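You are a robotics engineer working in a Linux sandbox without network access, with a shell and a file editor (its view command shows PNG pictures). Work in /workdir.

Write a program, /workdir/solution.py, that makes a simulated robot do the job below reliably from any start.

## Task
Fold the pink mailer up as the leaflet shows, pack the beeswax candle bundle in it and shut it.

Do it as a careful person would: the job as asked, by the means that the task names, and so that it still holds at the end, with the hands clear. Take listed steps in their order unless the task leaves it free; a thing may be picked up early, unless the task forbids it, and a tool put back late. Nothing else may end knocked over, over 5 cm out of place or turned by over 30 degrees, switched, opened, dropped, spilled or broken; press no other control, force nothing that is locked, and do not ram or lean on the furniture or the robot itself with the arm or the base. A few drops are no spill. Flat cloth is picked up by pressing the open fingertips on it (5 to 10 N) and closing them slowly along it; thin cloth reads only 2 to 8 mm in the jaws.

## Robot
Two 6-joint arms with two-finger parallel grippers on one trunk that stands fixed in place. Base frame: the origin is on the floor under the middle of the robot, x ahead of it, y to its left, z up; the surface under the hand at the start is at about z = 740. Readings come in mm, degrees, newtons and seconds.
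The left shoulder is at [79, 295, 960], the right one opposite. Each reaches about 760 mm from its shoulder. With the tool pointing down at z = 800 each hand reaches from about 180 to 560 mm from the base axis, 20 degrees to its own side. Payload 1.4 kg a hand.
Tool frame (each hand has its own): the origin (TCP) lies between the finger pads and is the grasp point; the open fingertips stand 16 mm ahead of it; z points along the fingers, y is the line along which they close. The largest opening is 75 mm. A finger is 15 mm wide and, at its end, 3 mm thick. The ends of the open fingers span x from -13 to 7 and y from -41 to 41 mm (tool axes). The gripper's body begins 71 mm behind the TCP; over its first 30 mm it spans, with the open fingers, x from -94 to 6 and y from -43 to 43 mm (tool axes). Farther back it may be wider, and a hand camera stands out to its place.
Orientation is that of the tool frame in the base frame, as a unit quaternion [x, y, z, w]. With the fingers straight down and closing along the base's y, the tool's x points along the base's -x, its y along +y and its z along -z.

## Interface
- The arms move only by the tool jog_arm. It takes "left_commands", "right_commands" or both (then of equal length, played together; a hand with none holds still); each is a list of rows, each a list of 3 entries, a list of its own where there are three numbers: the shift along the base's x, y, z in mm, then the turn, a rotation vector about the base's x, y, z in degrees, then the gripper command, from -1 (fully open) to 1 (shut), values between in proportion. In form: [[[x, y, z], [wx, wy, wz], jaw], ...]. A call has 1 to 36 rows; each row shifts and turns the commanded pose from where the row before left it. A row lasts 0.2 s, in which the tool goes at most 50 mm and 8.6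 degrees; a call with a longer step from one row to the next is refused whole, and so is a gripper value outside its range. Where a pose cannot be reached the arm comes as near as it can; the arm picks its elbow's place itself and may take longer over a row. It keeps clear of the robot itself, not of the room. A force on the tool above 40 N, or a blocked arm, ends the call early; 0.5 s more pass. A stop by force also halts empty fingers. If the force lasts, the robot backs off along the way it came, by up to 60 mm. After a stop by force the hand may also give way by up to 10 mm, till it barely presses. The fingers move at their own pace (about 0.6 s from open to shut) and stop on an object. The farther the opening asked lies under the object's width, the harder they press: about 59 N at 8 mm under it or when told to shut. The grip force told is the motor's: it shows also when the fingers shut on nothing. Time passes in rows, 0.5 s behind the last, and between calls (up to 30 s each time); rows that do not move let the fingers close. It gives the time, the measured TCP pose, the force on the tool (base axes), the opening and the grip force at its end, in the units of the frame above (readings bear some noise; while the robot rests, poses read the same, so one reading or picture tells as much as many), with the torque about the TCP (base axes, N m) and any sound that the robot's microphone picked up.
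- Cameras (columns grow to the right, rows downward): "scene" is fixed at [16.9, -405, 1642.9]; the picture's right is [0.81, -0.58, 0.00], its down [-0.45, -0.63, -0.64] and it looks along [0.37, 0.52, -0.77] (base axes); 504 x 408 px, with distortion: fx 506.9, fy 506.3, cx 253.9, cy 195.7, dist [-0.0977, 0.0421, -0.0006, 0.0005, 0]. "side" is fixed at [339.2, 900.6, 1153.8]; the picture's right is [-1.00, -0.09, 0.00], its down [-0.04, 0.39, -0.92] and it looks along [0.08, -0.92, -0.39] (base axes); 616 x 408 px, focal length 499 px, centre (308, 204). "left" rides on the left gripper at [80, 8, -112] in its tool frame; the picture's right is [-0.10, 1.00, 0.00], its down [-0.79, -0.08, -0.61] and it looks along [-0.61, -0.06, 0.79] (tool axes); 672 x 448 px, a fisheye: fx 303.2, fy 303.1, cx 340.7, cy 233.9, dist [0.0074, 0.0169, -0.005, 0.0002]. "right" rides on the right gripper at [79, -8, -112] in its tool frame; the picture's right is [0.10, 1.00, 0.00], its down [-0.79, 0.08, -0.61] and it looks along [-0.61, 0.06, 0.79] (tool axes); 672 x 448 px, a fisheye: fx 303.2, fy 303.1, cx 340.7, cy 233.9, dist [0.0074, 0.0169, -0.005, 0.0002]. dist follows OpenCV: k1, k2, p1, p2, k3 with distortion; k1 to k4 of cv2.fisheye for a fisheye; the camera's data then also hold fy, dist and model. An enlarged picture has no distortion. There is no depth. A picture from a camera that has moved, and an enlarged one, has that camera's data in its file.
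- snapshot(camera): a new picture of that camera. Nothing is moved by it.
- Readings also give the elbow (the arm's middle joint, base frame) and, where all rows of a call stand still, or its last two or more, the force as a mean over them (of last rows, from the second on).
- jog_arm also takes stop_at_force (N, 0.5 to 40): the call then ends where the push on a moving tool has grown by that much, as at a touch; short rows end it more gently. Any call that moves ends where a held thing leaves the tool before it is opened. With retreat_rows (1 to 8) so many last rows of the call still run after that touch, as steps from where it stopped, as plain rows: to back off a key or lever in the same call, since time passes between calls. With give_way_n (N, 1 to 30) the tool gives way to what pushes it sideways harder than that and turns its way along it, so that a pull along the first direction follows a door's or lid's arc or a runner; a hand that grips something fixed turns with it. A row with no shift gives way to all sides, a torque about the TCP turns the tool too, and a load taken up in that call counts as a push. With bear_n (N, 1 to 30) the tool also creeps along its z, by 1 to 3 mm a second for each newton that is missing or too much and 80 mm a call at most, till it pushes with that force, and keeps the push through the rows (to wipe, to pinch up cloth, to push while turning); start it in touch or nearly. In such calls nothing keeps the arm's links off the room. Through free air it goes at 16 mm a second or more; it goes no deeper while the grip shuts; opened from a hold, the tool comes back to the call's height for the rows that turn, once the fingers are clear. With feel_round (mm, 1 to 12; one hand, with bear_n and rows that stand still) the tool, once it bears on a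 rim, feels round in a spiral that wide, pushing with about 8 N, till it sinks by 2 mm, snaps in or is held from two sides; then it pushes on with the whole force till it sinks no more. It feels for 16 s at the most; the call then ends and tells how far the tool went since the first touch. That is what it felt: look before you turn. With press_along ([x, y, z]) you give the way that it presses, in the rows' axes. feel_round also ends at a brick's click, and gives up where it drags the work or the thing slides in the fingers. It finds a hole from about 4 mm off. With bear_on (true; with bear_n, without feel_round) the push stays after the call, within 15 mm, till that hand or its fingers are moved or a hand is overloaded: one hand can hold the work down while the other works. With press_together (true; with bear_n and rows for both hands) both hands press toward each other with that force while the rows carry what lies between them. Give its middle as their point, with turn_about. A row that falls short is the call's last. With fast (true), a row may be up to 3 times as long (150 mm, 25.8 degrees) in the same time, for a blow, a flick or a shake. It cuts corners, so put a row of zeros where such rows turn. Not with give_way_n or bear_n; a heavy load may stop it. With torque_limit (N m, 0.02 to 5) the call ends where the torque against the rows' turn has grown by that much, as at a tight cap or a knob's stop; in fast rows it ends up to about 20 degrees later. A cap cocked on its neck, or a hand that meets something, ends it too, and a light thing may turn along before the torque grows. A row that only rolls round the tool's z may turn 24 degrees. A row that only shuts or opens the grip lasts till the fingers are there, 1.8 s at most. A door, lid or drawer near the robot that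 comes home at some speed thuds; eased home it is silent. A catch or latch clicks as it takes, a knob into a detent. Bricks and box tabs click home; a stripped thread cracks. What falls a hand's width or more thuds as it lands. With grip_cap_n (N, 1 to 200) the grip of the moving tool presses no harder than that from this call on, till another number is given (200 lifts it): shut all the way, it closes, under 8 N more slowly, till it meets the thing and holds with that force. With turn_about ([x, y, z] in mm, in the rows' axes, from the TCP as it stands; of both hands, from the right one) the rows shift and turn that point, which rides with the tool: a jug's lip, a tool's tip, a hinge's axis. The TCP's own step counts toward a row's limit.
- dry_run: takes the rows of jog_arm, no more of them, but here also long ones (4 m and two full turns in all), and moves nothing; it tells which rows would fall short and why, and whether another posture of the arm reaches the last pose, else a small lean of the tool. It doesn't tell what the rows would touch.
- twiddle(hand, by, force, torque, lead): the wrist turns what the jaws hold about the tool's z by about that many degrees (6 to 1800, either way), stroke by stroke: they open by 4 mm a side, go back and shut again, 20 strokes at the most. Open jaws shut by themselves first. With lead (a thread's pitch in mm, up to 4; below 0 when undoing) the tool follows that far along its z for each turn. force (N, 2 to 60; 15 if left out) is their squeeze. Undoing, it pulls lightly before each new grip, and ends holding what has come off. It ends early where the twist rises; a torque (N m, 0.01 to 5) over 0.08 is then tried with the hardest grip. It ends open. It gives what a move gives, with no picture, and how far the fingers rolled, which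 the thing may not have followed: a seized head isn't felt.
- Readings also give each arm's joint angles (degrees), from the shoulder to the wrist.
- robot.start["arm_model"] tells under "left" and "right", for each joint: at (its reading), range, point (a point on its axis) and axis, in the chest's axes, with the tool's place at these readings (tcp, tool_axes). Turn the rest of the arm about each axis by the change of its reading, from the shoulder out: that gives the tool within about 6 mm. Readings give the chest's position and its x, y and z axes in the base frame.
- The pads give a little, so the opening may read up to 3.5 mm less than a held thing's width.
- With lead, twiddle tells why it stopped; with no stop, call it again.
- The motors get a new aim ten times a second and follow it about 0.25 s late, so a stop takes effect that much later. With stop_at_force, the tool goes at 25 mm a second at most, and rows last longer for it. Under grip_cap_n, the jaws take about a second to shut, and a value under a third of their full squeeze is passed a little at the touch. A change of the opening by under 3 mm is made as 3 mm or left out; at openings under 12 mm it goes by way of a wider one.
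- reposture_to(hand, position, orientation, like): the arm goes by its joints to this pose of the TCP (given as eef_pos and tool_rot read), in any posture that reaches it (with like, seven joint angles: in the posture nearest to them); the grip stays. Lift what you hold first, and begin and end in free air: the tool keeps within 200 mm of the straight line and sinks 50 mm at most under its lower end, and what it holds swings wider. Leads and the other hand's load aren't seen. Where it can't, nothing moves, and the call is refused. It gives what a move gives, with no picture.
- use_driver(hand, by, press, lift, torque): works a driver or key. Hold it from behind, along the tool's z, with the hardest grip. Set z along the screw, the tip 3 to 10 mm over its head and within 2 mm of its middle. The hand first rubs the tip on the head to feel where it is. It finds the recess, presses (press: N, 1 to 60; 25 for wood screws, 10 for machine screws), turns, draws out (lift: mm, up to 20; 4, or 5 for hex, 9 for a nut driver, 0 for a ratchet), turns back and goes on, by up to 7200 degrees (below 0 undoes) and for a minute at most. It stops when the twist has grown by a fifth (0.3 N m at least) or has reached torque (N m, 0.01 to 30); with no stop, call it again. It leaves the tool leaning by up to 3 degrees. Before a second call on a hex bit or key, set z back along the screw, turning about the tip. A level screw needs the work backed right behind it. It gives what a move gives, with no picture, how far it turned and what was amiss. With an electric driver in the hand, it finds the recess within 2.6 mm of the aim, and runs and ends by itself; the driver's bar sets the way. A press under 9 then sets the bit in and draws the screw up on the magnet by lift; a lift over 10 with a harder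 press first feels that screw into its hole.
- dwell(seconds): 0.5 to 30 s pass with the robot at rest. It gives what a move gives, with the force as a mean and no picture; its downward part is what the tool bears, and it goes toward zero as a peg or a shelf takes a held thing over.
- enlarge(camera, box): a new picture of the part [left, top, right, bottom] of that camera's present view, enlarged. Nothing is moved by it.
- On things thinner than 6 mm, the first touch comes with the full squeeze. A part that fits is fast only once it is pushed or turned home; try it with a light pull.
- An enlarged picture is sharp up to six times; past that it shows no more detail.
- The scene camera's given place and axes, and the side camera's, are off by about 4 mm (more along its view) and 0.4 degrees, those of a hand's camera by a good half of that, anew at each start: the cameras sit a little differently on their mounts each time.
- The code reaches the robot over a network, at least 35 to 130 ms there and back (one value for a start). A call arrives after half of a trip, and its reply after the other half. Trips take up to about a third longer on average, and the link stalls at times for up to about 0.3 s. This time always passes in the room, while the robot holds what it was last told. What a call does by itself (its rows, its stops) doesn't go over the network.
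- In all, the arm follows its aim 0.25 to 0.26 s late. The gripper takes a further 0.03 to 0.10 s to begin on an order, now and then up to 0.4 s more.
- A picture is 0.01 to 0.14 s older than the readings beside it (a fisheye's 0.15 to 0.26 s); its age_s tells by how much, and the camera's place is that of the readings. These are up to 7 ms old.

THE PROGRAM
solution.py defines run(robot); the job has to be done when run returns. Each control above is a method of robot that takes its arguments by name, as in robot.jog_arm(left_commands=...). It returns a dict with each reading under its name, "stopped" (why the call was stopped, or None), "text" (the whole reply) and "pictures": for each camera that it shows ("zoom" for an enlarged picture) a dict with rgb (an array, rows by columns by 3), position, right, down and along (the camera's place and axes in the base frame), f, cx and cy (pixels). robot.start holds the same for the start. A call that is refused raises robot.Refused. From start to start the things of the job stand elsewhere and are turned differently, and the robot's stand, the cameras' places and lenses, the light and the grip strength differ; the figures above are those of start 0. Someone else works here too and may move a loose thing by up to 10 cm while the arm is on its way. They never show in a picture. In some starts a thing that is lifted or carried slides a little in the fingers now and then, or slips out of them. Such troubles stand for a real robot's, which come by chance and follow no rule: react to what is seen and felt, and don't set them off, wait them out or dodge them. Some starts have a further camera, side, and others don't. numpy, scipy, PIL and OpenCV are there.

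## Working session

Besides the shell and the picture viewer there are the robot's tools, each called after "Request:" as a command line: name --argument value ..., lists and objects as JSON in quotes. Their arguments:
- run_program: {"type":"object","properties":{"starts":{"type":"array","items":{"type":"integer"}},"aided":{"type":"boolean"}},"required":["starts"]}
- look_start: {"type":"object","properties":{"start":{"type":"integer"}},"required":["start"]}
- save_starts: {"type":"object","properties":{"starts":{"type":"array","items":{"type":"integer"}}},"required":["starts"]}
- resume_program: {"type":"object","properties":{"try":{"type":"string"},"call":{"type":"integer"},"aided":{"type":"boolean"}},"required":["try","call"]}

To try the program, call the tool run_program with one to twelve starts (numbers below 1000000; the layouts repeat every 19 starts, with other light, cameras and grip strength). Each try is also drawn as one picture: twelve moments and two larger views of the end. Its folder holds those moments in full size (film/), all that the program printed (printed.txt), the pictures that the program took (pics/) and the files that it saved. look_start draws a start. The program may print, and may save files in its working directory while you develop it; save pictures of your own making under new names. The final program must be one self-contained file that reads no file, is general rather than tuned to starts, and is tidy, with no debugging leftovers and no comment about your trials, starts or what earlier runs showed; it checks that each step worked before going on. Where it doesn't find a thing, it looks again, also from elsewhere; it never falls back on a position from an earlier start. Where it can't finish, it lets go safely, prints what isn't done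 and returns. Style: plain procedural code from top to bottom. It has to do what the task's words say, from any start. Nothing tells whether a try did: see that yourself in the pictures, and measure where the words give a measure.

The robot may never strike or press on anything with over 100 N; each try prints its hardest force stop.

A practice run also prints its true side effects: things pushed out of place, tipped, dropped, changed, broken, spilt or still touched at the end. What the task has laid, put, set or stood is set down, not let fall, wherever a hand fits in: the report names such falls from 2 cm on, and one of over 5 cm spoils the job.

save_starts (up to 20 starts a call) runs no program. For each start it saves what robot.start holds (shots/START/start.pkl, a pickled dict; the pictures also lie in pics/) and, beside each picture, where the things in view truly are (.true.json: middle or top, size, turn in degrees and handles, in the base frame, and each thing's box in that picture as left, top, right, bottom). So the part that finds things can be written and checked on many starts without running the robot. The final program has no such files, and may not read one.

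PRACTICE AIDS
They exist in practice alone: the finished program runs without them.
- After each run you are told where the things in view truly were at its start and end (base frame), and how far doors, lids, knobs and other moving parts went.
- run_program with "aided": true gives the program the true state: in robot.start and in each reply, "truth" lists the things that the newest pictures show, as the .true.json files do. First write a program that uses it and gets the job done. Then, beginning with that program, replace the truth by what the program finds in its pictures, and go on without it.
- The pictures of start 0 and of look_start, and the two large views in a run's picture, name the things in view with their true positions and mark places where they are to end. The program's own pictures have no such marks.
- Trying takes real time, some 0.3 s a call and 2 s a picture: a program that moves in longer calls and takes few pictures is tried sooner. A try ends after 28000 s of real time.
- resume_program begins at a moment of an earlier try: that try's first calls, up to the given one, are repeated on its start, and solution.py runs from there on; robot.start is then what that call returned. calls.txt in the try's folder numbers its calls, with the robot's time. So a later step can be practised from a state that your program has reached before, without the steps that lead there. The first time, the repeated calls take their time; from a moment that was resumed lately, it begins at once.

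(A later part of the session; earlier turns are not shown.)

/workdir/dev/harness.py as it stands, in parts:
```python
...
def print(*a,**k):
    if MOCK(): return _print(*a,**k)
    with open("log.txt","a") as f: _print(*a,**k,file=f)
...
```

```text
truly, at the end (base frame, mm): pink mailer middle [387.0, 1.0, 741.0], turned -88.0 degrees; beeswax candle bundle middle [398.0, 3.0, 760.0], turned 88.0 degrees; pink mailer inside top [391.0, 2.0, 743.0], turned -88.0 degrees; pink mailer right wall top middle [390.0, -91.0, 793.0], turned to 83.6 degrees (shut 90.0, open 0.0); pink mailer right front ear middle [359.0, -92.0, 766.0], turned to 89.5 degrees (shut 90.0, open 0.0); pink mailer right outer wall middle [390.0, -95.0, 767.0], turned to 89.5 degrees (shut 90.0, open 0.0); pink mailer right inner wall middle [390.0, -87.0, 768.0], turned to 95.5 degrees (shut 90.0, open 0.0); pink mailer right lid wing middle [390.0, -83.0, 772.0], turned to 88.8 degrees (shut 90.0, open 0.0); pink mailer right back ear middle [420.0, -90.0, 765.0], turned to 89.5 degrees (shut 90.0, open 0.0); pink mailer left wall top middle [384.0, 94.0, 793.0], turned to 85.3 degrees (shut 90.0, open 0.0); pink mailer left front ear middle [354.0, 93.0, 766.0], turned to 89.5 degrees (shut 90.0, open 0.0); pink mailer left outer wall middle [384.0, 97.0, 767.0], turned to 89.5 degrees (shut 90.0, open 0.0); pink mailer left inner wall middle [384.0, 90.0, 768.0], turned to 93.9 degrees (shut 90.0, open 0.0); pink mailer left lid wing middle [385.0, 86.0, 772.0], turned to 88.9 degrees (shut 90.0, open 0.0); pink mailer left back ear middle [414.0, 95.0, 765.0], turned to 89.5 degrees (shut 90.0, open 0.0); pink mailer front wall middle [333.0, 0.0, 767.0], turned to 89.5 degrees (shut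 90.0, open 0.0)
truly, parts that move: pink mailer front wall turns from 90 (shut) to 0 (open) degrees: 0 at the start, 0 to 147.2 on the way, 89.5 at the end; pink mailer left front ear turns from 90 (shut) to 0 (open) degrees: -0 at the start, -25.5 to 151 on the way, 89.5 at the end; pink mailer left outer wall turns from 90 (shut) to 0 (open) degrees: -0 at the start, -0.1 to 90.5 on the way, 89.5 at the end; pink mailer back wall turns from 90 (shut) to 0 (open) degrees: -0 at the start, -0.2 to 139.6 on the way, 91 at the end; pink mailer left wall top turns from 90 (shut) to 0 (open) degrees: 0 at the start, -0.1 to 106.4 on the way, 85.3 at the end; pink mailer right front ear turns from 90 (shut) to 0 (open) degrees: -0 at the start, -25.5 to 155.7 on the way, 89.5 at the end; pink mailer right outer wall turns from 90 (shut) to 0 (open) degrees: -0 at the start, -0 to 90.5 on the way, 89.5 at the end; pink mailer left back ear turns from 90 (shut) to 0 (open) degrees: 0 at the start, -7.3 to 145.2 on the way, 89.5 at the end
The mailer is folded, packed and shut.

start 121: the program ran to its end; ended at 1177 s after 679 calls; force stops 1, the hardest at 40 N; side effects: none; picture: runs/101_start121/film.png
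truly, at the start (base frame, mm): pink mailer middle [303.0, -69.0, 741.0], turned -13.0 degrees; beeswax candle bundle middle [368.0, -263.0, 757.0], turned -169.0 degrees; pink mailer inside top [304.0, -65.0, 743.0], turned -13.0 degrees; pink mailer back wall middle [321.0, 8.0, 741.0], turned to -0.0 degrees (shut 90.0, open 0.0); pink mailer left back ear middle [208.0, 33.0, 741.0], turned to 0.0 degrees (shut 90.0, open 0.0); pink mailer left lid wing middle [238.0, 109.0, 741.0], turned to 0.0 degrees (shut 90.0, open 0.0); pink mailer lid middle [338.0, 84.0, 741.0], turned to -0.0 degrees (shut 90.0, open 0.0); pink mailer left outer wall middle [184.0, -42.0, 741.0], turned to -0.0 degrees (shut 90.0, open 0.0); pink mailer tuck flap middle [355.0, 157.0, 741.0], turned to -0.0 degrees (shut 90.0, open 0.0); pink mailer left wall top middle [156.0, -35.0, 741.0], turned to -0.0 degrees (shut 90.0, open 0.0); pink mailer right front ear middle [398.0, -171.0, 741.0], turned to -0.0 degrees (shut 90.0, open 0.0); pink mailer left inner wall middle [129.0, -29.0, 741.0], turned to -0.0 degrees (shut 90.0, open 0.0); pink mailer right lid wing middle [439.0, 62.0, 741.0], turned to 0.0 degrees (shut 90.0, open 0.0); pink mailer right back ear middle [433.0, -19.0, 741.0], turned to 0.0 degrees (shut 90.0, open 0.0); pink mailer front wall middle [285.0, -146.0, 741.0], turned to 0.0 degrees (shut 90.0, open 0.0); pink mailer left front ear middle [172.0, -119.0, 741.0], turned to -0.0 degrees (shut 90.0, open 0.0)
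truly, at the end (base frame, mm): pink mailer middle [380.0, 4.0, 741.0], turned -87.0 degrees; beeswax candle bundle middle [392.0, -4.0, 760.0], turned -89.0 degrees; pink mailer inside top [384.0, 4.0, 743.0], turned -87.0 degrees; pink mailer right wall top middle [386.0, -89.0, 793.0], turned to 84.2 degrees (shut 90.0, open 0.0); pink mailer right front ear middle [355.0, -90.0, 766.0], turned to 89.5 degrees (shut 90.0, open 0.0); pink mailer right outer wall middle [386.0, -92.0, 767.0], turned to 89.5 degrees (shut 90.0, open 0.0); pink mailer right inner wall middle [385.0, -85.0, 768.0], turned to 95.0 degrees (shut 90.0, open 0.0); pink mailer right lid wing middle [386.0, -81.0, 772.0], turned to 88.8 degrees (shut 90.0, open 0.0); pink mailer right back ear middle [416.0, -87.0, 765.0], turned to 89.5 degrees (shut 90.0, open 0.0); pink mailer left wall top middle [375.0, 97.0, 793.0], turned to 85.2 degrees (shut 90.0, open 0.0); pink mailer left front ear middle [344.0, 95.0, 766.0], turned to 89.5 degrees (shut 90.0, open 0.0); pink mailer left outer wall middle [375.0, 100.0, 767.0], turned to 89.5 degrees (shut 90.0, open 0.0); pink mailer left inner wall middle [375.0, 93.0, 768.0], turned to 94.0 degrees (shut 90.0, open 0.0); pink mailer left lid wing middle [376.0, 89.0, 772.0], turned to 88.8 degrees (shut 90.0, open 0.0); pink mailer left back ear middle [405.0, 98.0, 765.0], turned to 89.5 degrees (shut 90.0, open 0.0); pink mailer lid middle [381.0, 4.0, 790.0], turned to 91.5 degrees (shut 90.0, open 0.0)
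truly, parts that move: pink mailer back wall turns from 90 (shut) to 0 (open) degrees: -0 at the start, -0.1 to 139.7 on the way, 91 at the end; pink mailer left back ear turns from 90 (shut) to 0 (open) degrees: 0 at the start, -7.5 to 143.5 on the way, 89.5 at the end; pink mailer left lid wing turns from 90 (shut) to 0 (open) degrees: 0 at the start, -0.9 to 148.9 on the way, 88.8 at the end; pink mailer lid turns from 90 (shut) to 0 (open) degrees: -0 at the start, -41.2 to 91.5 on the way, 91.5 at the end; pink mailer left outer wall turns from 90 (shut) to 0 (open) degrees: -0 at the start, -0 to 90.5 on the way, 89.5 at the end; pink mailer tuck flap turns from 90 (shut) to 0 (open) degrees: -0 at the start, -46.6 to 109.6 on the way, 88 at the end; pink mailer left wall top turns from 90 (shut) to 0 (open) degrees: -0 at the start, -0.1 to 109.6 on the way, 85.2 at the end; pink mailer right front ear turns from 90 (shut) to 0 (open) degrees: -0 at the start, -25.8 to 149.2 on the way, 89.5 at the end
fetching the blank: a move ended early: stopped in row 6 (right hand): the force on the tool passed its limit at 40 N (the readings are from after the stop); the commanded pose is now the measured one
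The mailer is folded, packed and shut.

start 122: the program ran to its end; ended at 983 s after 592 calls; force stops 0; side effects: none; picture: runs/101_start122/film.png
truly, at the start (base frame, mm): pink mailer middle [385.0, 166.0, 741.0], turned -70.0 degrees; beeswax candle bundle middle [454.0, -215.0, 757.0], turned 127.0 degrees; pink mailer inside top [389.0, 167.0, 743.0], turned -70.0 degrees; pink mailer left front ear middle [271.0, 247.0, 741.0], turned to -0.0 degrees (shut 90.0, open 0.0); pink mailer left outer wall middle [343.0, 279.0, 741.0], turned to -0.0 degrees (shut 90.0, open 0.0); pink mailer right front ear middle [352.0, 30.0, 741.0], turned to -0.0 degrees (shut 90.0, open 0.0); pink mailer left wall top middle [332.0, 306.0, 741.0], turned to 0.0 degrees (shut 90.0, open 0.0); pink mailer front wall middle [311.0, 138.0, 741.0], turned to 0.0 degrees (shut 90.0, open 0.0); pink mailer left inner wall middle [323.0, 333.0, 741.0], turned to 0.0 degrees (shut 90.0, open 0.0); pink mailer left back ear middle [418.0, 301.0, 741.0], turned to 0.0 degrees (shut 90.0, open 0.0); pink mailer back wall middle [460.0, 193.0, 741.0], turned to -0.0 degrees (shut 90.0, open 0.0); pink mailer right inner wall middle [447.0, -2.0, 741.0], turned to 0.0 degrees (shut 90.0, open 0.0); pink mailer right wall top middle [437.0, 25.0, 741.0], turned to 0.0 degrees (shut 90.0, open 0.0); pink mailer right outer wall middle [427.0, 52.0, 741.0], turned to -0.0 degrees (shut 90.0, open 0.0); pink mailer left lid wing middle [498.0, 317.0, 741.0], turned to 0.0 degrees (shut 90.0, open 0.0); pink mailer lid middle [532.0, 220.0, 741.0], turned to -0.0 degrees (shut 90.0, open 0.0)
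truly, at the end (base frame, mm): pink mailer middle [391.0, -5.0, 741.0], turned -85.0 degrees; beeswax candle bundle middle [401.0, -12.0, 760.0], turned -88.0 degrees; pink mailer inside top [395.0, -5.0, 743.0], turned -85.0 degrees; pink mailer right wall top middle [398.0, -98.0, 793.0], turned to 85.0 degrees (shut 90.0, open 0.0); pink mailer right front ear middle [368.0, -100.0, 766.0], turned to 89.5 degrees (shut 90.0, open 0.0); pink mailer right outer wall middle [399.0, -101.0, 767.0], turned to 89.5 degrees (shut 90.0, open 0.0); pink mailer right inner wall middle [398.0, -94.0, 768.0], turned to 94.2 degrees (shut 90.0, open 0.0); pink mailer right lid wing middle [398.0, -90.0, 772.0], turned to 88.8 degrees (shut 90.0, open 0.0); pink mailer right back ear middle [428.0, -95.0, 765.0], turned to 89.5 degrees (shut 90.0, open 0.0); pink mailer left wall top middle [383.0, 87.0, 793.0], turned to 84.1 degrees (shut 90.0, open 0.0); pink mailer left front ear middle [352.0, 84.0, 766.0], turned to 89.5 degrees (shut 90.0, open 0.0); pink mailer left outer wall middle [383.0, 90.0, 767.0], turned to 89.5 degrees (shut 90.0, open 0.0); pink mailer left inner wall middle [383.0, 83.0, 768.0], turned to 95.0 degrees (shut 90.0, open 0.0); pink mailer left lid wing middle [384.0, 79.0, 772.0], turned to 88.8 degrees (shut 90.0, open 0.0); pink mailer front wall middle [336.0, -10.0, 767.0], turned to 89.2 degrees (shut 90.0, open 0.0); pink mailer tuck flap middle [339.0, -10.0, 766.0], turned to 88.3 degrees (shut 90.0, open 0.0)
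truly, parts that move: pink mailer left front ear turns from 90 (shut) to 0 (open) degrees: -0 at the start, -27.4 to 146.8 on the way, 89.5 at the end; pink mailer left outer wall turns from 90 (shut) to 0 (open) degrees: -0 at the start, -0 to 90.5 on the way, 89.5 at the end; pink mailer right front ear turns from 90 (shut) to 0 (open) degrees: -0 at the start, -27.4 to 149.1 on the way, 89.5 at the end; pink mailer left wall top turns from 90 (shut) to 0 (open) degrees: 0 at the start, -0.1 to 107.5 on the way, 84.1 at the end; pink mailer front wall turns from 90 (shut) to 0 (open) degrees: 0 at the start, 0 to 147.8 on the way, 89.2 at the end; pink mailer left inner wall turns from 90 (shut) to 0 (open) degrees: 0 at the start, -0.1 to 111.3 on the way, 95 at the end; pink mailer left back ear turns from 90 (shut) to 0 (open) degrees: 0 at the start, -7.3 to 144.3 on the way, 89.5 at the end; pink mailer back wall turns from 90 (shut) to 0 (open) degrees: -0 at the start, -0 to 139.6 on the way, 91.3 at the end
The mailer is folded, packed and shut.

start 123: the program ran to its end; ended at 1314 s after 746 calls; force stops 3, the hardest at 40 N; side effects: none; picture: runs/101_start123/film.png
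truly, at the start (base frame, mm): pink mailer middle [312.0, 97.0, 741.0], turned -147.0 degrees; beeswax candle bundle middle [338.0, -238.0, 757.0], turned -25.0 degrees; pink mailer inside top [314.0, 93.0, 743.0], turned -147.0 degrees; pink mailer right lid wing middle [313.0, -92.0, 741.0], turned to 0.0 degrees (shut 90.0, open 0.0); pink mailer right back ear middle [258.0, -32.0, 741.0], turned to 0.0 degrees (shut 90.0, open 0.0); pink mailer lid middle [398.0, -35.0, 741.0], turned to -0.0 degrees (shut 90.0, open 0.0); pink mailer tuck flap middle [438.0, -98.0, 741.0], turned to -0.0 degrees (shut 90.0, open 0.0); pink mailer front wall middle [269.0, 163.0, 741.0], turned to 0.0 degrees (shut 90.0, open 0.0); pink mailer back wall middle [356.0, 30.0, 741.0], turned to -0.0 degrees (shut 90.0, open 0.0); pink mailer left outer wall middle [414.0, 163.0, 741.0], turned to -0.0 degrees (shut 90.0, open 0.0); pink mailer left front ear middle [367.0, 226.0, 741.0], turned to -0.0 degrees (shut 90.0, open 0.0); pink mailer right outer wall middle [210.0, 31.0, 741.0], turned to -0.0 degrees (shut 90.0, open 0.0); pink mailer right wall top middle [186.0, 15.0, 741.0], turned to 0.0 degrees (shut 90.0, open 0.0); pink mailer right front ear middle [172.0, 99.0, 741.0], turned to -0.0 degrees (shut 90.0, open 0.0); pink mailer left back ear middle [452.0, 94.0, 741.0], turned to 0.0 degrees (shut 90.0, open 0.0); pink mailer left wall top middle [438.0, 179.0, 741.0], turned to 0.0 degrees (shut 90.0, open 0.0)
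truly, at the end (base frame, mm): pink mailer middle [378.0, 2.0, 741.0], turned -87.0 degrees; beeswax candle bundle middle [387.0, 1.0, 760.0], turned 89.0 degrees; pink mailer inside top [382.0, 2.0, 743.0], turned -87.0 degrees; pink mailer right wall top middle [383.0, -91.0, 793.0], turned to 83.9 degrees (shut 90.0, open 0.0); pink mailer right front ear middle [352.0, -92.0, 766.0], turned to 89.5 degrees (shut 90.0, open 0.0); pink mailer right outer wall middle [383.0, -94.0, 767.0], turned to 89.5 degrees (shut 90.0, open 0.0); pink mailer right inner wall middle [382.0, -87.0, 768.0], turned to 95.2 degrees (shut 90.0, open 0.0); pink mailer right lid wing middle [382.0, -83.0, 772.0], turned to 88.8 degrees (shut 90.0, open 0.0); pink mailer right back ear middle [413.0, -89.0, 765.0], turned to 89.5 degrees (shut 90.0, open 0.0); pink mailer left wall top middle [373.0, 95.0, 793.0], turned to 85.0 degrees (shut 90.0, open 0.0); pink mailer left outer wall middle [373.0, 98.0, 767.0], turned to 89.5 degrees (shut 90.0, open 0.0); pink mailer left front ear middle [342.0, 93.0, 766.0], turned to 89.5 degrees (shut 90.0, open 0.0); pink mailer left inner wall middle [373.0, 91.0, 768.0], turned to 94.2 degrees (shut 90.0, open 0.0); pink mailer left lid wing middle [373.0, 87.0, 772.0], turned to 88.8 degrees (shut 90.0, open 0.0); pink mailer left back ear middle [403.0, 96.0, 765.0], turned to 89.5 degrees (shut 90.0, open 0.0); pink mailer lid middle [378.0, 2.0, 790.0], turned to 91.4 degrees (shut 90.0, open 0.0)
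truly, parts that move: pink mailer right lid wing turns from 90 (shut) to 0 (open) degrees: 0 at the start, -1.5 to 148.3 on the way, 88.8 at the end; pink mailer right back ear turns from 90 (shut) to 0 (open) degrees: 0 at the start, -10.6 to 142.7 on the way, 89.5 at the end; pink mailer lid turns from 90 (shut) to 0 (open) degrees: -0 at the start, -39.8 to 91.4 on the way, 91.4 at the end; pink mailer tuck flap turns from 90 (shut) to 0 (open) degrees: -0 at the start, -45.1 to 115.5 on the way, 88.1 at the end; pink mailer front wall turns from 90 (shut) to 0 (open) degrees: 0 at the start, 0 to 147.5 on the way, 89.4 at the end; pink mailer back wall turns from 90 (shut) to 0 (open) degrees: -0 at the start, -0.2 to 140.2 on the way, 91.1 at the end; pink mailer left outer wall turns from 90 (shut) to 0 (open) degrees: -0 at the start, -0 to 90.5 on the way, 89.5 at the end; pink mailer left front ear turns from 90 (shut) to 0 (open) degrees: -0 at the start, -26.5 to 147.2 on the way, 89.5 at the end
fetching the blank: a move ended early: stopped in row 4 (left hand): the force on the tool passed its limit at 40 N (the readings are from after the stop); the commanded pose is now the measured one
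folding the front: a move ended early: stopped in row 1 (left hand): the force on the tool passed its limit at 40 N (the readings are from after the stop); the commanded pose is now the measured one
folding the tuck: a move ended early: stopped in row 1 (left hand): the force on the tool passed its limit at 40 N (the readings are from after the stop); the commanded pose is now the measured one
The mailer is folded, packed and shut.

start 124: the program ran to its end; ended at 1172 s after 675 calls; force stops 0; side effects: none; picture: runs/101_start124/film.png
truly, at the start (base frame, mm): pink mailer middle [328.0, 187.0, 741.0], turned -145.0 degrees; beeswax candle bundle middle [429.0, -205.0, 757.0], turned -38.0 degrees; pink mailer inside top [330.0, 184.0, 743.0], turned -145.0 degrees; pink mailer front wall middle [283.0, 253.0, 741.0], turned to 0.0 degrees (shut 90.0, open 0.0); pink mailer right lid wing middle [333.0, -2.0, 741.0], turned to 0.0 degrees (shut 90.0, open 0.0); pink mailer right back ear middle [277.0, 57.0, 741.0], turned to 0.0 degrees (shut 90.0, open 0.0); pink mailer left front ear middle [378.0, 318.0, 741.0], turned to -0.0 degrees (shut 90.0, open 0.0); pink mailer left outer wall middle [428.0, 257.0, 741.0], turned to -0.0 degrees (shut 90.0, open 0.0); pink mailer back wall middle [373.0, 122.0, 741.0], turned to -0.0 degrees (shut 90.0, open 0.0); pink mailer left wall top middle [451.0, 273.0, 741.0], turned to 0.0 degrees (shut 90.0, open 0.0); pink mailer right front ear middle [188.0, 186.0, 741.0], turned to -0.0 degrees (shut 90.0, open 0.0); pink mailer right inner wall middle [181.0, 86.0, 741.0], turned to 0.0 degrees (shut 90.0, open 0.0); pink mailer right outer wall middle [228.0, 118.0, 741.0], turned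 to -0.0 degrees (shut 90.0, open 0.0); pink mailer right wall top middle [204.0, 102.0, 741.0], turned to 0.0 degrees (shut 90.0, open 0.0); pink mailer left back ear middle [467.0, 189.0, 741.0], turned to 0.0 degrees (shut 90.0, open 0.0); pink mailer left inner wall middle [475.0, 289.0, 741.0], turned to 0.0 degrees (shut 90.0, open 0.0)
truly, at the end (base frame, mm): pink mailer middle [386.0, -6.0, 741.0], turned -85.0 degrees; beeswax candle bundle middle [401.0, -5.0, 760.0], turned 91.0 degrees; pink mailer inside top [390.0, -6.0, 743.0], turned -85.0 degrees; pink mailer right wall top middle [394.0, -99.0, 793.0], turned to 84.8 degrees (shut 90.0, open 0.0); pink mailer right front ear middle [363.0, -101.0, 766.0], turned to 89.5 degrees (shut 90.0, open 0.0); pink mailer right outer wall middle [394.0, -102.0, 767.0], turned to 89.5 degrees (shut 90.0, open 0.0); pink mailer right inner wall middle [394.0, -95.0, 768.0], turned to 94.3 degrees (shut 90.0, open 0.0); pink mailer right lid wing middle [393.0, -91.0, 772.0], turned to 88.8 degrees (shut 90.0, open 0.0); pink mailer right back ear middle [424.0, -96.0, 765.0], turned to 89.5 degrees (shut 90.0, open 0.0); pink mailer left wall top middle [378.0, 86.0, 793.0], turned to 86.0 degrees (shut 90.0, open 0.0); pink mailer left outer wall middle [377.0, 89.0, 767.0], turned to 89.4 degrees (shut 90.0, open 0.0); pink mailer left front ear middle [347.0, 83.0, 766.0], turned to 89.5 degrees (shut 90.0, open 0.0); pink mailer left inner wall middle [378.0, 82.0, 768.0], turned to 93.2 degrees (shut 90.0, open 0.0); pink mailer front wall middle [332.0, -11.0, 767.0], turned to 89.3 degrees (shut 90.0, open 0.0); pink mailer tuck flap middle [335.0, -11.0, 766.0], turned to 88.2 degrees (shut 90.0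, open 0.0); pink mailer left lid wing middle [378.0, 78.0, 772.0], turned to 88.7 degrees (shut 90.0, open 0.0)
truly, parts that move: pink mailer front wall turns from 90 (shut) to 0 (open) degrees: 0 at the start, 0 to 147.8 on the way, 89.3 at the end; pink mailer right lid wing turns from 90 (shut) to 0 (open) degrees: 0 at the start, -2.1 to 148.5 on the way, 88.8 at the end; pink mailer right back ear turns from 90 (shut) to 0 (open) degrees: 0 at the start, -11.4 to 144.4 on the way, 89.5 at the end; pink mailer left front ear turns from 90 (shut) to 0 (open) degrees: -0 at the start, -27.5 to 150.3 on the way, 89.5 at the end; pink mailer left outer wall turns from 90 (shut) to 0 (open) degrees: -0 at the start, -0 to 90.5 on the way, 89.4 at the end; pink mailer back wall turns from 90 (shut) to 0 (open) degrees: -0 at the start, -0.1 to 140.4 on the way, 91.2 at the end; pink mailer left wall top turns from 90 (shut) to 0 (open) degrees: 0 at the start, -0.1 to 106.2 on the way, 86 at the end; pink mailer right front ear turns from 90 (shut) to 0 (open) degrees: -0 at the start, -27.5 to 147.7 on the way, 89.5 at the end
The mailer is folded, packed and shut.

start 125: the program ran to its end; ended at 1094 s after 624 calls; force stops 0; side effects: none; picture: runs/101_start125/film.png
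truly, at the start (base frame, mm): pink mailer middle [322.0, 76.0, 741.0], turned -67.0 degrees; beeswax candle bundle middle [290.0, -270.0, 757.0], turned -83.0 degrees; pink mailer inside top [325.0, 78.0, 743.0], turned -67.0 degrees; pink mailer back wall middle [395.0, 107.0, 741.0], turned to -0.0 degrees (shut 90.0, open 0.0); pink mailer left outer wall middle [275.0, 189.0, 741.0], turned to -0.0 degrees (shut 90.0, open 0.0); pink mailer front wall middle [249.0, 46.0, 741.0], turned to 0.0 degrees (shut 90.0, open 0.0); pink mailer right inner wall middle [391.0, -88.0, 741.0], turned to 0.0 degrees (shut 90.0, open 0.0); pink mailer left back ear middle [349.0, 214.0, 741.0], turned to 0.0 degrees (shut 90.0, open 0.0); pink mailer left front ear middle [205.0, 153.0, 741.0], turned to -0.0 degrees (shut 90.0, open 0.0); pink mailer left wall top middle [264.0, 215.0, 741.0], turned to 0.0 degrees (shut 90.0, open 0.0); pink mailer right wall top middle [380.0, -62.0, 741.0], turned to 0.0 degrees (shut 90.0, open 0.0); pink mailer right front ear middle [294.0, -61.0, 741.0], turned to -0.0 degrees (shut 90.0, open 0.0); pink mailer left inner wall middle [253.0, 241.0, 741.0], turned to 0.0 degrees (shut 90.0, open 0.0); pink mailer right outer wall middle [369.0, -36.0, 741.0], turned to -0.0 degrees (shut 90.0, open 0.0); pink mailer lid middle [467.0, 137.0, 741.0], turned to -0.0 degrees (shut 90.0, open 0.0); pink mailer right back ear middle [439.0, 0.0, 741.0], turned to 0.0 degrees (shut 90.0, open 0.0)
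truly, at the end (base frame, mm): pink mailer middle [390.0, -1.0, 741.0], turned -86.0 degrees; beeswax candle bundle middle [399.0, -1.0, 760.0], turned 91.0 degrees; pink mailer inside top [394.0, -1.0, 743.0], turned -86.0 degrees; pink mailer right wall top middle [396.0, -94.0, 793.0], turned to 84.2 degrees (shut 90.0, open 0.0); pink mailer right front ear middle [365.0, -96.0, 766.0], turned to 89.5 degrees (shut 90.0, open 0.0); pink mailer right outer wall middle [396.0, -97.0, 767.0], turned to 89.5 degrees (shut 90.0, open 0.0); pink mailer right inner wall middle [396.0, -90.0, 768.0], turned to 94.9 degrees (shut 90.0, open 0.0); pink mailer right lid wing middle [395.0, -86.0, 772.0], turned to 88.8 degrees (shut 90.0, open 0.0); pink mailer right back ear middle [426.0, -92.0, 765.0], turned to 89.5 degrees (shut 90.0, open 0.0); pink mailer left wall top middle [384.0, 91.0, 793.0], turned to 85.0 degrees (shut 90.0, open 0.0); pink mailer left front ear middle [353.0, 89.0, 766.0], turned to 89.5 degrees (shut 90.0, open 0.0); pink mailer left outer wall middle [384.0, 95.0, 767.0], turned to 89.5 degrees (shut 90.0, open 0.0); pink mailer left inner wall middle [384.0, 88.0, 768.0], turned to 94.2 degrees (shut 90.0, open 0.0); pink mailer left lid wing middle [385.0, 84.0, 772.0], turned to 88.8 degrees (shut 90.0, open 0.0); pink mailer left back ear middle [414.0, 93.0, 765.0], turned to 89.5 degrees (shut 90.0, open 0.0); pink mailer front wall middle [336.0, -5.0, 767.0], turned to 89.1 degrees (shut 90.0, open 0.0)
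truly, parts that move: pink mailer back wall turns from 90 (shut) to 0 (open) degrees: -0 at the start, -0 to 139.7 on the way, 91.4 at the end; pink mailer left outer wall turns from 90 (shut) to 0 (open) degrees: -0 at the start, -0 to 90.5 on the way, 89.5 at the end; pink mailer front wall turns from 90 (shut) to 0 (open) degrees: 0 at the start, 0 to 147.5 on the way, 89.1 at the end; pink mailer right inner wall turns from 90 (shut) to 0 (open) degrees: 0 at the start, -0.2 to 111.3 on the way, 94.9 at the end; pink mailer left back ear turns from 90 (shut) to 0 (open) degrees: 0 at the start, -7.6 to 143.5 on the way, 89.5 at the end; pink mailer left front ear turns from 90 (shut) to 0 (open) degrees: -0 at the start, -26.7 to 151.4 on the way, 89.5 at the end; pink mailer left wall top turns from 90 (shut) to 0 (open) degrees: 0 at the start, -0.1 to 105.9 on the way, 85 at the end; pink mailer right wall top turns from 90 (shut) to 0 (open) degrees: 0 at the start, -0.1 to 101.6 on the way, 84.2 at the end
The mailer is folded, packed and shut.

start 126: the program ran to its end; ended at 1212 s after 708 calls; force stops 1, the hardest at 40 N; side effects: none; picture: runs/101_start126/film.png
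truly, at the start (base frame, mm): pink mailer middle [264.0, 147.0, 741.0], turned -96.0 degrees; beeswax candle bundle middle [280.0, -188.0, 757.0], turned 24.0 degrees; pink mailer inside top [268.0, 147.0, 743.0], turned -96.0 degrees; pink mailer right inner wall middle [246.0, -31.0, 741.0], turned to 0.0 degrees (shut 90.0, open 0.0); pink mailer right back ear middle [330.0, 24.0, 741.0], turned to 0.0 degrees (shut 90.0, open 0.0); pink mailer right wall top middle [249.0, -3.0, 741.0], turned to 0.0 degrees (shut 90.0, open 0.0); pink mailer right outer wall middle [252.0, 26.0, 741.0], turned to -0.0 degrees (shut 90.0, open 0.0); pink mailer right lid wing middle [411.0, 29.0, 741.0], turned to 0.0 degrees (shut 90.0, open 0.0); pink mailer left outer wall middle [276.0, 268.0, 741.0], turned to -0.0 degrees (shut 90.0, open 0.0); pink mailer left wall top middle [279.0, 297.0, 741.0], turned to 0.0 degrees (shut 90.0, open 0.0); pink mailer left back ear middle [353.0, 254.0, 741.0], turned to 0.0 degrees (shut 90.0, open 0.0); pink mailer left inner wall middle [281.0, 325.0, 741.0], turned to 0.0 degrees (shut 90.0, open 0.0); pink mailer right front ear middle [174.0, 39.0, 741.0], turned to -0.0 degrees (shut 90.0, open 0.0); pink mailer left front ear middle [197.0, 270.0, 741.0], turned to -0.0 degrees (shut 90.0, open 0.0); pink mailer back wall middle [343.0, 139.0, 741.0], turned to -0.0 degrees (shut 90.0, open 0.0); pink mailer left lid wing middle [432.0, 234.0, 741.0], turned to 0.0 degrees (shut 90.0, open 0.0)
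truly, at the end (base frame, mm): pink mailer middle [390.0, 8.0, 741.0], turned -87.0 degrees; beeswax candle bundle middle [398.0, 4.0, 760.0], turned 89.0 degrees; pink mailer inside top [394.0, 8.0, 743.0], turned -87.0 degrees; pink mailer right wall top middle [394.0, -85.0, 793.0], turned to 83.8 degrees (shut 90.0, open 0.0); pink mailer right front ear middle [363.0, -86.0, 766.0], turned to 89.5 degrees (shut 90.0, open 0.0); pink mailer right outer wall middle [394.0, -88.0, 767.0], turned to 89.5 degrees (shut 90.0, open 0.0); pink mailer right inner wall middle [394.0, -81.0, 768.0], turned to 95.4 degrees (shut 90.0, open 0.0); pink mailer right lid wing middle [394.0, -77.0, 772.0], turned to 89.9 degrees (shut 90.0, open 0.0); pink mailer right back ear middle [424.0, -83.0, 765.0], turned to 89.5 degrees (shut 90.0, open 0.0); pink mailer left wall top middle [386.0, 100.0, 793.0], turned to 81.6 degrees (shut 90.0, open 0.0); pink mailer left front ear middle [355.0, 99.0, 766.0], turned to 89.5 degrees (shut 90.0, open 0.0); pink mailer left outer wall middle [385.0, 104.0, 767.0], turned to 89.5 degrees (shut 90.0, open 0.0); pink mailer left inner wall middle [386.0, 96.0, 768.0], turned to 97.6 degrees (shut 90.0, open 0.0); pink mailer left lid wing middle [386.0, 92.0, 772.0], turned to 90.1 degrees (shut 90.0, open 0.0); pink mailer left back ear middle [416.0, 102.0, 765.0], turned to 89.5 degrees (shut 90.0, open 0.0); pink mailer lid middle [390.0, 8.0, 790.0], turned to 91.5 degrees (shut 90.0, open 0.0)
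truly, parts that move: pink mailer right inner wall turns from 90 (shut) to 0 (open) degrees: 0 at the start, -0.1 to 110.7 on the way, 95.4 at the end; pink mailer right back ear turns from 90 (shut) to 0 (open) degrees: 0 at the start, -7.3 to 143.4 on the way, 89.5 at the end; pink mailer right wall top turns from 90 (shut) to 0 (open) degrees: 0 at the start, -0.1 to 90.7 on the way, 83.8 at the end; pink mailer right outer wall turns from 90 (shut) to 0 (open) degrees: -0 at the start, -0 to 90.5 on the way, 89.5 at the end; pink mailer right lid wing turns from 90 (shut) to 0 (open) degrees: 0 at the start, -0.1 to 153 on the way, 89.9 at the end; pink mailer left outer wall turns from 90 (shut) to 0 (open) degrees: -0 at the start, -0 to 90.5 on the way, 89.5 at the end; pink mailer left wall top turns from 90 (shut) to 0 (open) degrees: 0 at the start, -0.1 to 109.5 on the way, 81.6 at the end; pink mailer left back ear turns from 90 (shut) to 0 (open) degrees: 0 at the start, -7.3 to 148.3 on the way, 89.5 at the end
locking the left wall: a move ended early: stopped in row 2 (left hand): the force on the tool passed its limit at 40 N (the readings are from after the stop); the commanded pose is now the measured one
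The mailer is folded, packed and shut.

start 127: the program ran to its end; ended at 1128 s after 661 calls; force stops 0; side effects: none; picture: runs/101_start127/film.png
truly, at the start (base frame, mm): pink mailer middle [398.0, 123.0, 741.0], turned -82.0 degrees; beeswax candle bundle middle [503.0, -162.0, 757.0], turned 23.0 degrees; pink mailer inside top [402.0, 124.0, 743.0], turned -82.0 degrees; pink mailer front wall middle [320.0, 112.0, 741.0], turned to 0.0 degrees (shut 90.0, open 0.0); pink mailer left front ear middle [305.0, 227.0, 741.0], turned to -0.0 degrees (shut 90.0, open 0.0); pink mailer left outer wall middle [381.0, 244.0, 741.0], turned to -0.0 degrees (shut 90.0, open 0.0); pink mailer right front ear middle [337.0, -2.0, 741.0], turned to -0.0 degrees (shut 90.0, open 0.0); pink mailer left wall top middle [377.0, 272.0, 741.0], turned to 0.0 degrees (shut 90.0, open 0.0); pink mailer back wall middle [477.0, 134.0, 741.0], turned to -0.0 degrees (shut 90.0, open 0.0); pink mailer left inner wall middle [373.0, 300.0, 741.0], turned to 0.0 degrees (shut 90.0, open 0.0); pink mailer right outer wall middle [415.0, 3.0, 741.0], turned to -0.0 degrees (shut 90.0, open 0.0); pink mailer left back ear middle [459.0, 249.0, 741.0], turned to 0.0 degrees (shut 90.0, open 0.0); pink mailer right wall top middle [419.0, -26.0, 741.0], turned to 0.0 degrees (shut 90.0, open 0.0); pink mailer right back ear middle [492.0, 20.0, 741.0], turned to 0.0 degrees (shut 90.0, open 0.0); pink mailer right inner wall middle [423.0, -54.0, 741.0], turned to 0.0 degrees (shut 90.0, open 0.0); pink mailer lid middle [554.0, 145.0, 741.0], turned to -0.0 degrees (shut 90.0, open 0.0)
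truly, at the end (base frame, mm): pink mailer middle [386.0, 4.0, 741.0], turned -89.0 degrees; beeswax candle bundle middle [397.0, 5.0, 760.0], turned 93.0 degrees; pink mailer inside top [390.0, 4.0, 743.0], turned -89.0 degrees; pink mailer right wall top middle [388.0, -89.0, 793.0], turned to 84.5 degrees (shut 90.0, open 0.0); pink mailer right front ear middle [357.0, -89.0, 766.0], turned to 89.5 degrees (shut 90.0, open 0.0); pink mailer right outer wall middle [388.0, -92.0, 767.0], turned to 89.5 degrees (shut 90.0, open 0.0); pink mailer right inner wall middle [388.0, -85.0, 768.0], turned to 94.7 degrees (shut 90.0, open 0.0); pink mailer right lid wing middle [388.0, -81.0, 772.0], turned to 88.8 degrees (shut 90.0, open 0.0); pink mailer right back ear middle [418.0, -88.0, 765.0], turned to 89.5 degrees (shut 90.0, open 0.0); pink mailer left wall top middle [384.0, 97.0, 793.0], turned to 84.3 degrees (shut 90.0, open 0.0); pink mailer left front ear middle [353.0, 96.0, 766.0], turned to 89.5 degrees (shut 90.0, open 0.0); pink mailer left outer wall middle [384.0, 100.0, 767.0], turned to 89.5 degrees (shut 90.0, open 0.0); pink mailer left inner wall middle [384.0, 93.0, 768.0], turned to 94.8 degrees (shut 90.0, open 0.0); pink mailer left lid wing middle [384.0, 89.0, 772.0], turned to 89.1 degrees (shut 90.0, open 0.0); pink mailer left back ear middle [414.0, 97.0, 765.0], turned to 89.5 degrees (shut 90.0, open 0.0); pink mailer lid middle [386.0, 4.0, 790.0], turned to 91.3 degrees (shut 90.0, open 0.0)
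truly, parts that move: pink mailer front wall turns from 90 (shut) to 0 (open) degrees: 0 at the start, 0 to 146.8 on the way, 89.3 at the end; pink mailer left front ear turns from 90 (shut) to 0 (open) degrees: -0 at the start, -24.6 to 147.3 on the way, 89.5 at the end; pink mailer left outer wall turns from 90 (shut) to 0 (open) degrees: -0 at the start, -1.9 to 90.5 on the way, 89.5 at the end; pink mailer right front ear turns from 90 (shut) to 0 (open) degrees: -0 at the start, -24.6 to 153.1 on the way, 89.5 at the end; pink mailer left wall top turns from 90 (shut) to 0 (open) degrees: 0 at the start, 0 to 107.5 on the way, 84.3 at the end; pink mailer back wall turns from 90 (shut) to 0 (open) degrees: -0 at the start, -0.1 to 140.1 on the way, 91.2 at the end; pink mailer left inner wall turns from 90 (shut) to 0 (open) degrees: 0 at the start, 0 to 112.1 on the way, 94.8 at the end; pink mailer right outer wall turns from 90 (shut) to 0 (open) degrees: -0 at the start, -5.3 to 90.5 on the way, 89.5 at the end
The mailer is folded, packed and shut.

start 129: the program ran to its end; ended at 1022 s after 602 calls; force stops 1, the hardest at 40 N; side effects: none; picture: runs/101_start129/film.png
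truly, at the start (base frame, mm): pink mailer middle [269.0, 149.0, 741.0], turned -49.0 degrees; beeswax candle bundle middle [242.0, -292.0, 757.0], turned 159.0 degrees; pink mailer inside top [272.0, 152.0, 743.0], turned -49.0 degrees; pink mailer right front ear middle [287.0, 11.0, 741.0], turned to -0.0 degrees (shut 90.0, open 0.0); pink mailer back wall middle [329.0, 202.0, 741.0], turned to -0.0 degrees (shut 90.0, open 0.0); pink mailer right inner wall middle [387.0, 15.0, 741.0], turned to 0.0 degrees (shut 90.0, open 0.0); pink mailer lid middle [388.0, 254.0, 741.0], turned to -0.0 degrees (shut 90.0, open 0.0); pink mailer right wall top middle [369.0, 37.0, 741.0], turned to 0.0 degrees (shut 90.0, open 0.0); pink mailer right outer wall middle [350.0, 58.0, 741.0], turned to -0.0 degrees (shut 90.0, open 0.0); pink mailer left back ear middle [251.0, 288.0, 741.0], turned to 0.0 degrees (shut 90.0, open 0.0); pink mailer left lid wing middle [320.0, 332.0, 741.0], turned to 0.0 degrees (shut 90.0, open 0.0); pink mailer right back ear middle [405.0, 114.0, 741.0], turned to 0.0 degrees (shut 90.0, open 0.0); pink mailer right lid wing middle [456.0, 177.0, 741.0], turned to 0.0 degrees (shut 90.0, open 0.0); pink mailer tuck flap middle [443.0, 302.0, 741.0], turned to -0.0 degrees (shut 90.0, open 0.0); pink mailer left outer wall middle [189.0, 241.0, 741.0], turned to -0.0 degrees (shut 90.0, open 0.0); pink mailer front wall middle [210.0, 97.0, 741.0], turned to 0.0 degrees (shut 90.0, open 0.0)
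truly, at the end (base frame, mm): pink mailer middle [387.0, -4.0, 741.0], turned -85.0 degrees; beeswax candle bundle middle [398.0, -8.0, 760.0], turned -87.0 degrees; pink mailer inside top [391.0, -4.0, 743.0], turned -85.0 degrees; pink mailer right wall top middle [395.0, -96.0, 793.0], turned to 84.0 degrees (shut 90.0, open 0.0); pink mailer right front ear middle [365.0, -99.0, 766.0], turned to 89.5 degrees (shut 90.0, open 0.0); pink mailer right outer wall middle [396.0, -100.0, 767.0], turned to 89.5 degrees (shut 90.0, open 0.0); pink mailer right inner wall middle [395.0, -93.0, 768.0], turned to 95.1 degrees (shut 90.0, open 0.0); pink mailer right lid wing middle [395.0, -89.0, 772.0], turned to 88.8 degrees (shut 90.0, open 0.0); pink mailer right back ear middle [425.0, -93.0, 765.0], turned to 89.5 degrees (shut 90.0, open 0.0); pink mailer left wall top middle [378.0, 88.0, 793.0], turned to 85.5 degrees (shut 90.0, open 0.0); pink mailer left outer wall middle [378.0, 92.0, 767.0], turned to 89.5 degrees (shut 90.0, open 0.0); pink mailer left front ear middle [347.0, 85.0, 766.0], turned to 89.5 degrees (shut 90.0, open 0.0); pink mailer left inner wall middle [379.0, 85.0, 768.0], turned to 93.7 degrees (shut 90.0, open 0.0); pink mailer left lid wing middle [379.0, 80.0, 772.0], turned to 89.3 degrees (shut 90.0, open 0.0); pink mailer left back ear middle [408.0, 91.0, 765.0], turned to 89.5 degrees (shut 90.0, open 0.0); pink mailer front wall middle [333.0, -9.0, 767.0], turned to 89.2 degrees (shut 90.0, open 0.0)
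truly, parts that move: pink mailer right front ear turns from 90 (shut) to 0 (open) degrees: -0 at the start, -27.1 to 150.7 on the way, 89.5 at the end; pink mailer back wall turns from 90 (shut) to 0 (open) degrees: -0 at the start, -0.1 to 139.5 on the way, 91.2 at the end; pink mailer right inner wall turns from 90 (shut) to 0 (open) degrees: 0 at the start, 0 to 112.3 on the way, 95.1 at the end; pink mailer lid turns from 90 (shut) to 0 (open) degrees: -0 at the start, -40.2 to 91.3 on the way, 91.3 at the end; pink mailer right wall top turns from 90 (shut) to 0 (open) degrees: 0 at the start, -0.1 to 93.5 on the way, 84 at the end; pink mailer right outer wall turns from 90 (shut) to 0 (open) degrees: -0 at the start, -0 to 90.5 on the way, 89.5 at the end; pink mailer left back ear turns from 90 (shut) to 0 (open) degrees: 0 at the start, -7.2 to 145.6 on the way, 89.5 at the end; pink mailer left lid wing turns from 90 (shut) to 0 (open) degrees: 0 at the start, -0.4 to 152.3 on the way, 89.3 at the end
The mailer is folded, packed and shut.

start 132: the program ran to its end; ended at 1118 s after 651 calls; force stops 1, the hardest at 40 N; side effects: none; picture: runs/101_start132/film.png
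truly, at the start (base frame, mm): pink mailer middle [388.0, 251.0, 741.0], turned -62.0 degrees; beeswax candle bundle middle [467.0, -132.0, 757.0], turned -50.0 degrees; pink mailer inside top [391.0, 253.0, 743.0], turned -62.0 degrees; pink mailer left front ear middle [264.0, 317.0, 741.0], turned to -0.0 degrees (shut 90.0, open 0.0); pink mailer left outer wall middle [331.0, 359.0, 741.0], turned to -0.0 degrees (shut 90.0, open 0.0); pink mailer front wall middle [317.0, 214.0, 741.0], turned to 0.0 degrees (shut 90.0, open 0.0); pink mailer left wall top middle [317.0, 384.0, 741.0], turned to 0.0 degrees (shut 90.0, open 0.0); pink mailer left inner wall middle [304.0, 409.0, 741.0], turned to 0.0 degrees (shut 90.0, open 0.0); pink mailer left back ear middle [403.0, 390.0, 741.0], turned to 0.0 degrees (shut 90.0, open 0.0); pink mailer back wall middle [458.0, 288.0, 741.0], turned to -0.0 degrees (shut 90.0, open 0.0); pink mailer right front ear middle [372.0, 112.0, 741.0], turned to -0.0 degrees (shut 90.0, open 0.0); pink mailer right outer wall middle [444.0, 144.0, 741.0], turned to -0.0 degrees (shut 90.0, open 0.0); pink mailer left lid wing middle [480.0, 416.0, 741.0], turned to 0.0 degrees (shut 90.0, open 0.0); pink mailer right wall top middle [458.0, 118.0, 741.0], turned to 0.0 degrees (shut 90.0, open 0.0); pink mailer lid middle [527.0, 325.0, 741.0], turned to -0.0 degrees (shut 90.0, open 0.0); pink mailer right back ear middle [511.0, 185.0, 741.0], turned to 0.0 degrees (shut 90.0, open 0.0)
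truly, at the end (base frame, mm): pink mailer middle [389.0, -3.0, 741.0], turned -86.0 degrees; beeswax candle bundle middle [401.0, -2.0, 760.0], turned 92.0 degrees; pink mailer inside top [393.0, -2.0, 743.0], turned -86.0 degrees; pink mailer right wall top middle [396.0, -95.0, 793.0], turned to 84.0 degrees (shut 90.0, open 0.0); pink mailer right front ear middle [365.0, -97.0, 766.0], turned to 89.5 degrees (shut 90.0, open 0.0); pink mailer right outer wall middle [396.0, -98.0, 767.0], turned to 89.5 degrees (shut 90.0, open 0.0); pink mailer right inner wall middle [396.0, -91.0, 768.0], turned to 95.2 degrees (shut 90.0, open 0.0); pink mailer right lid wing middle [396.0, -87.0, 772.0], turned to 88.8 degrees (shut 90.0, open 0.0); pink mailer right back ear middle [426.0, -93.0, 765.0], turned to 89.5 degrees (shut 90.0, open 0.0); pink mailer left wall top middle [383.0, 90.0, 793.0], turned to 87.2 degrees (shut 90.0, open 0.0); pink mailer left front ear middle [352.0, 88.0, 766.0], turned to 89.5 degrees (shut 90.0, open 0.0); pink mailer left outer wall middle [383.0, 93.0, 767.0], turned to 89.4 degrees (shut 90.0, open 0.0); pink mailer left inner wall middle [383.0, 86.0, 768.0], turned to 91.9 degrees (shut 90.0, open 0.0); pink mailer left lid wing middle [384.0, 82.0, 772.0], turned to 88.7 degrees (shut 90.0, open 0.0); pink mailer left back ear middle [413.0, 92.0, 765.0], turned to 89.5 degrees (shut 90.0, open 0.0); pink mailer front wall middle [335.0, -7.0, 767.0], turned to 89.4 degrees (shut 90.0, open 0.0)
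truly, parts that move: pink mailer left front ear turns from 90 (shut) to 0 (open) degrees: -0 at the start, -27.8 to 150.8 on the way, 89.5 at the end; pink mailer left outer wall turns from 90 (shut) to 0 (open) degrees: -0 at the start, -0.1 to 90.5 on the way, 89.4 at the end; pink mailer front wall turns from 90 (shut) to 0 (open) degrees: 0 at the start, 0 to 148.4 on the way, 89.4 at the end; pink mailer left wall top turns from 90 (shut) to 0 (open) degrees: 0 at the start, -0.1 to 110 on the way, 87.2 at the end; pink mailer left inner wall turns from 90 (shut) to 0 (open) degrees: 0 at the start, -1.6 to 111.5 on the way, 91.9 at the end; pink mailer left back ear turns from 90 (shut) to 0 (open) degrees: 0 at the start, -7.5 to 147.3 on the way, 89.5 at the end; pink mailer back wall turns from 90 (shut) to 0 (open) degrees: -0 at the start, -0.1 to 139.7 on the way, 91 at the end; pink mailer right front ear turns from 90 (shut) to 0 (open) degrees: -0 at the start, -27.8 to 143.8 on the way, 89.5 at the end
folding the front: a move ended early: stopped in row 1 (left hand): the force on the tool passed its limit at 40 N (the readings are from after the stop); the commanded pose is now the measured one
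The mailer is folded, packed and shut.
```

```bash
cd /workdir && cmp solution.py final_101.py && echo same && ls runs | grep '^101' && ls runs/101_start116* | head -30 && cat mont.py | head -40
```

```text
same
101_start116
101_start117
101_start120
101_start121
101_start122
101_start123
101_start124
101_start125
101_start126
101_start127
101_start129
101_start132
calls.txt
film
film.png
pics
printed.txt
solution.py
import sys, cv2, numpy as np
# usage: mont.py out cols scale files...
out,cols,sc=sys.argv[1],int(sys.argv[2]),float(sys.argv[3])
ims=[cv2.imread(f) for f in sys.argv[4:]]
ims=[cv2.resize(x,None,fx=sc,fy=sc,interpolation=cv2.INTER_AREA if sc<1 else cv2.INTER_CUBIC) for x in ims]
H=max(x.shape[0] for x in ims);W=max(x.shape[1] for x in ims)
rows=(len(ims)+cols-1)//cols
g=np.zeros((H*rows,W*cols,3),np.uint8)
for i,(x,f) in enumerate(zip(ims,sys.argv[4:])):
    cv2.putText(x,f.split('/')[-1][:-4],(4,14),0,0.45,(0,255,255),1)
    g[i//cols*H:i//cols*H+x.shape[0],i%cols*W:i%cols*W+x.shape[1]]=x
cv2.imwrite(out,g)
```

```bash
cd /workdir && ls runs/101_start116/film; python3 -c "
import cv2,glob
for f in sorted(glob.glob('runs/101_start116/film/*'))+['runs/101_start116/film.png']:
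    im=cv2.imread(f)
    print(f, None if im is None else im.shape)
"; for d in runs/101_start*; do echo == $d; tail -n 3 $d/printed.txt; cmp $d/solution.py solution.py; done
```

```text
00_0s.png
01_34s.png
02_81s.png
03_124s.png
04_176s.png
05_253s.png
06_399s.png
07_551s.png
08_683s.png
09_802s.png
10_987s.png
11_1134s.png
runs/101_start116/film/00_0s.png (400, 640, 3)
runs/101_start116/film/01_34s.png (400, 640, 3)
runs/101_start116/film/02_81s.png (400, 640, 3)
runs/101_start116/film/03_124s.png (400, 640, 3)
runs/101_start116/film/04_176s.png (400, 640, 3)
runs/101_start116/film/05_253s.png (400, 640, 3)
runs/101_start116/film/06_399s.png (400, 640, 3)
runs/101_start116/film/07_551s.png (400, 640, 3)
runs/101_start116/film/08_683s.png (400, 640, 3)
runs/101_start116/film/09_802s.png (400, 640, 3)
runs/101_start116/film/10_987s.png (400, 640, 3)
runs/101_start116/film/11_1134s.png (400, 640, 3)
runs/101_start116/film.png (1000, 1280, 3)
== runs/101_start116
The mailer is folded, packed and shut.
== runs/101_start117
folding the front: a move ended early: stopped in row 1 (left hand): the force on the tool passed its limit at 40 N (the readings are from after the stop); the commanded pose is now the measured one
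folding the front: a move ended early: stopped in row 1 (left hand): the force on the tool passed its limit at 40 N (the readings are from after the stop); the commanded pose is now the measured one
The mailer is folded, packed and shut.
== runs/101_start120
The mailer is folded, packed and shut.
== runs/101_start121
fetching the blank: a move ended early: stopped in row 6 (right hand): the force on the tool passed its limit at 40 N (the readings are from after the stop); the commanded pose is now the measured one
The mailer is folded, packed and shut.
== runs/101_start122
The mailer is folded, packed and shut.
== runs/101_start123
folding the front: a move ended early: stopped in row 1 (left hand): the force on the tool passed its limit at 40 N (the readings are from after the stop); the commanded pose is now the measured one
folding the tuck: a move ended early: stopped in row 1 (left hand): the force on the tool passed its limit at 40 N (the readings are from after the stop); the commanded pose is now the measured one
The mailer is folded, packed and shut.
== runs/101_start124
The mailer is folded, packed and shut.
== runs/101_start125
The mailer is folded, packed and shut.
== runs/101_start126
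locking the left wall: a move ended early: stopped in row 2 (left hand): the force on the tool passed its limit at 40 N (the readings are from after the stop); the commanded pose is now the measured one
The mailer is folded, packed and shut.
== runs/101_start127
The mailer is folded, packed and shut.
== runs/101_start129
The mailer is folded, packed and shut.
== runs/101_start132
folding the front: a move ended early: stopped in row 1 (left hand): the force on the tool passed its limit at 40 N (the readings are from after the stop); the commanded pose is now the measured one
The mailer is folded, packed and shut.
```

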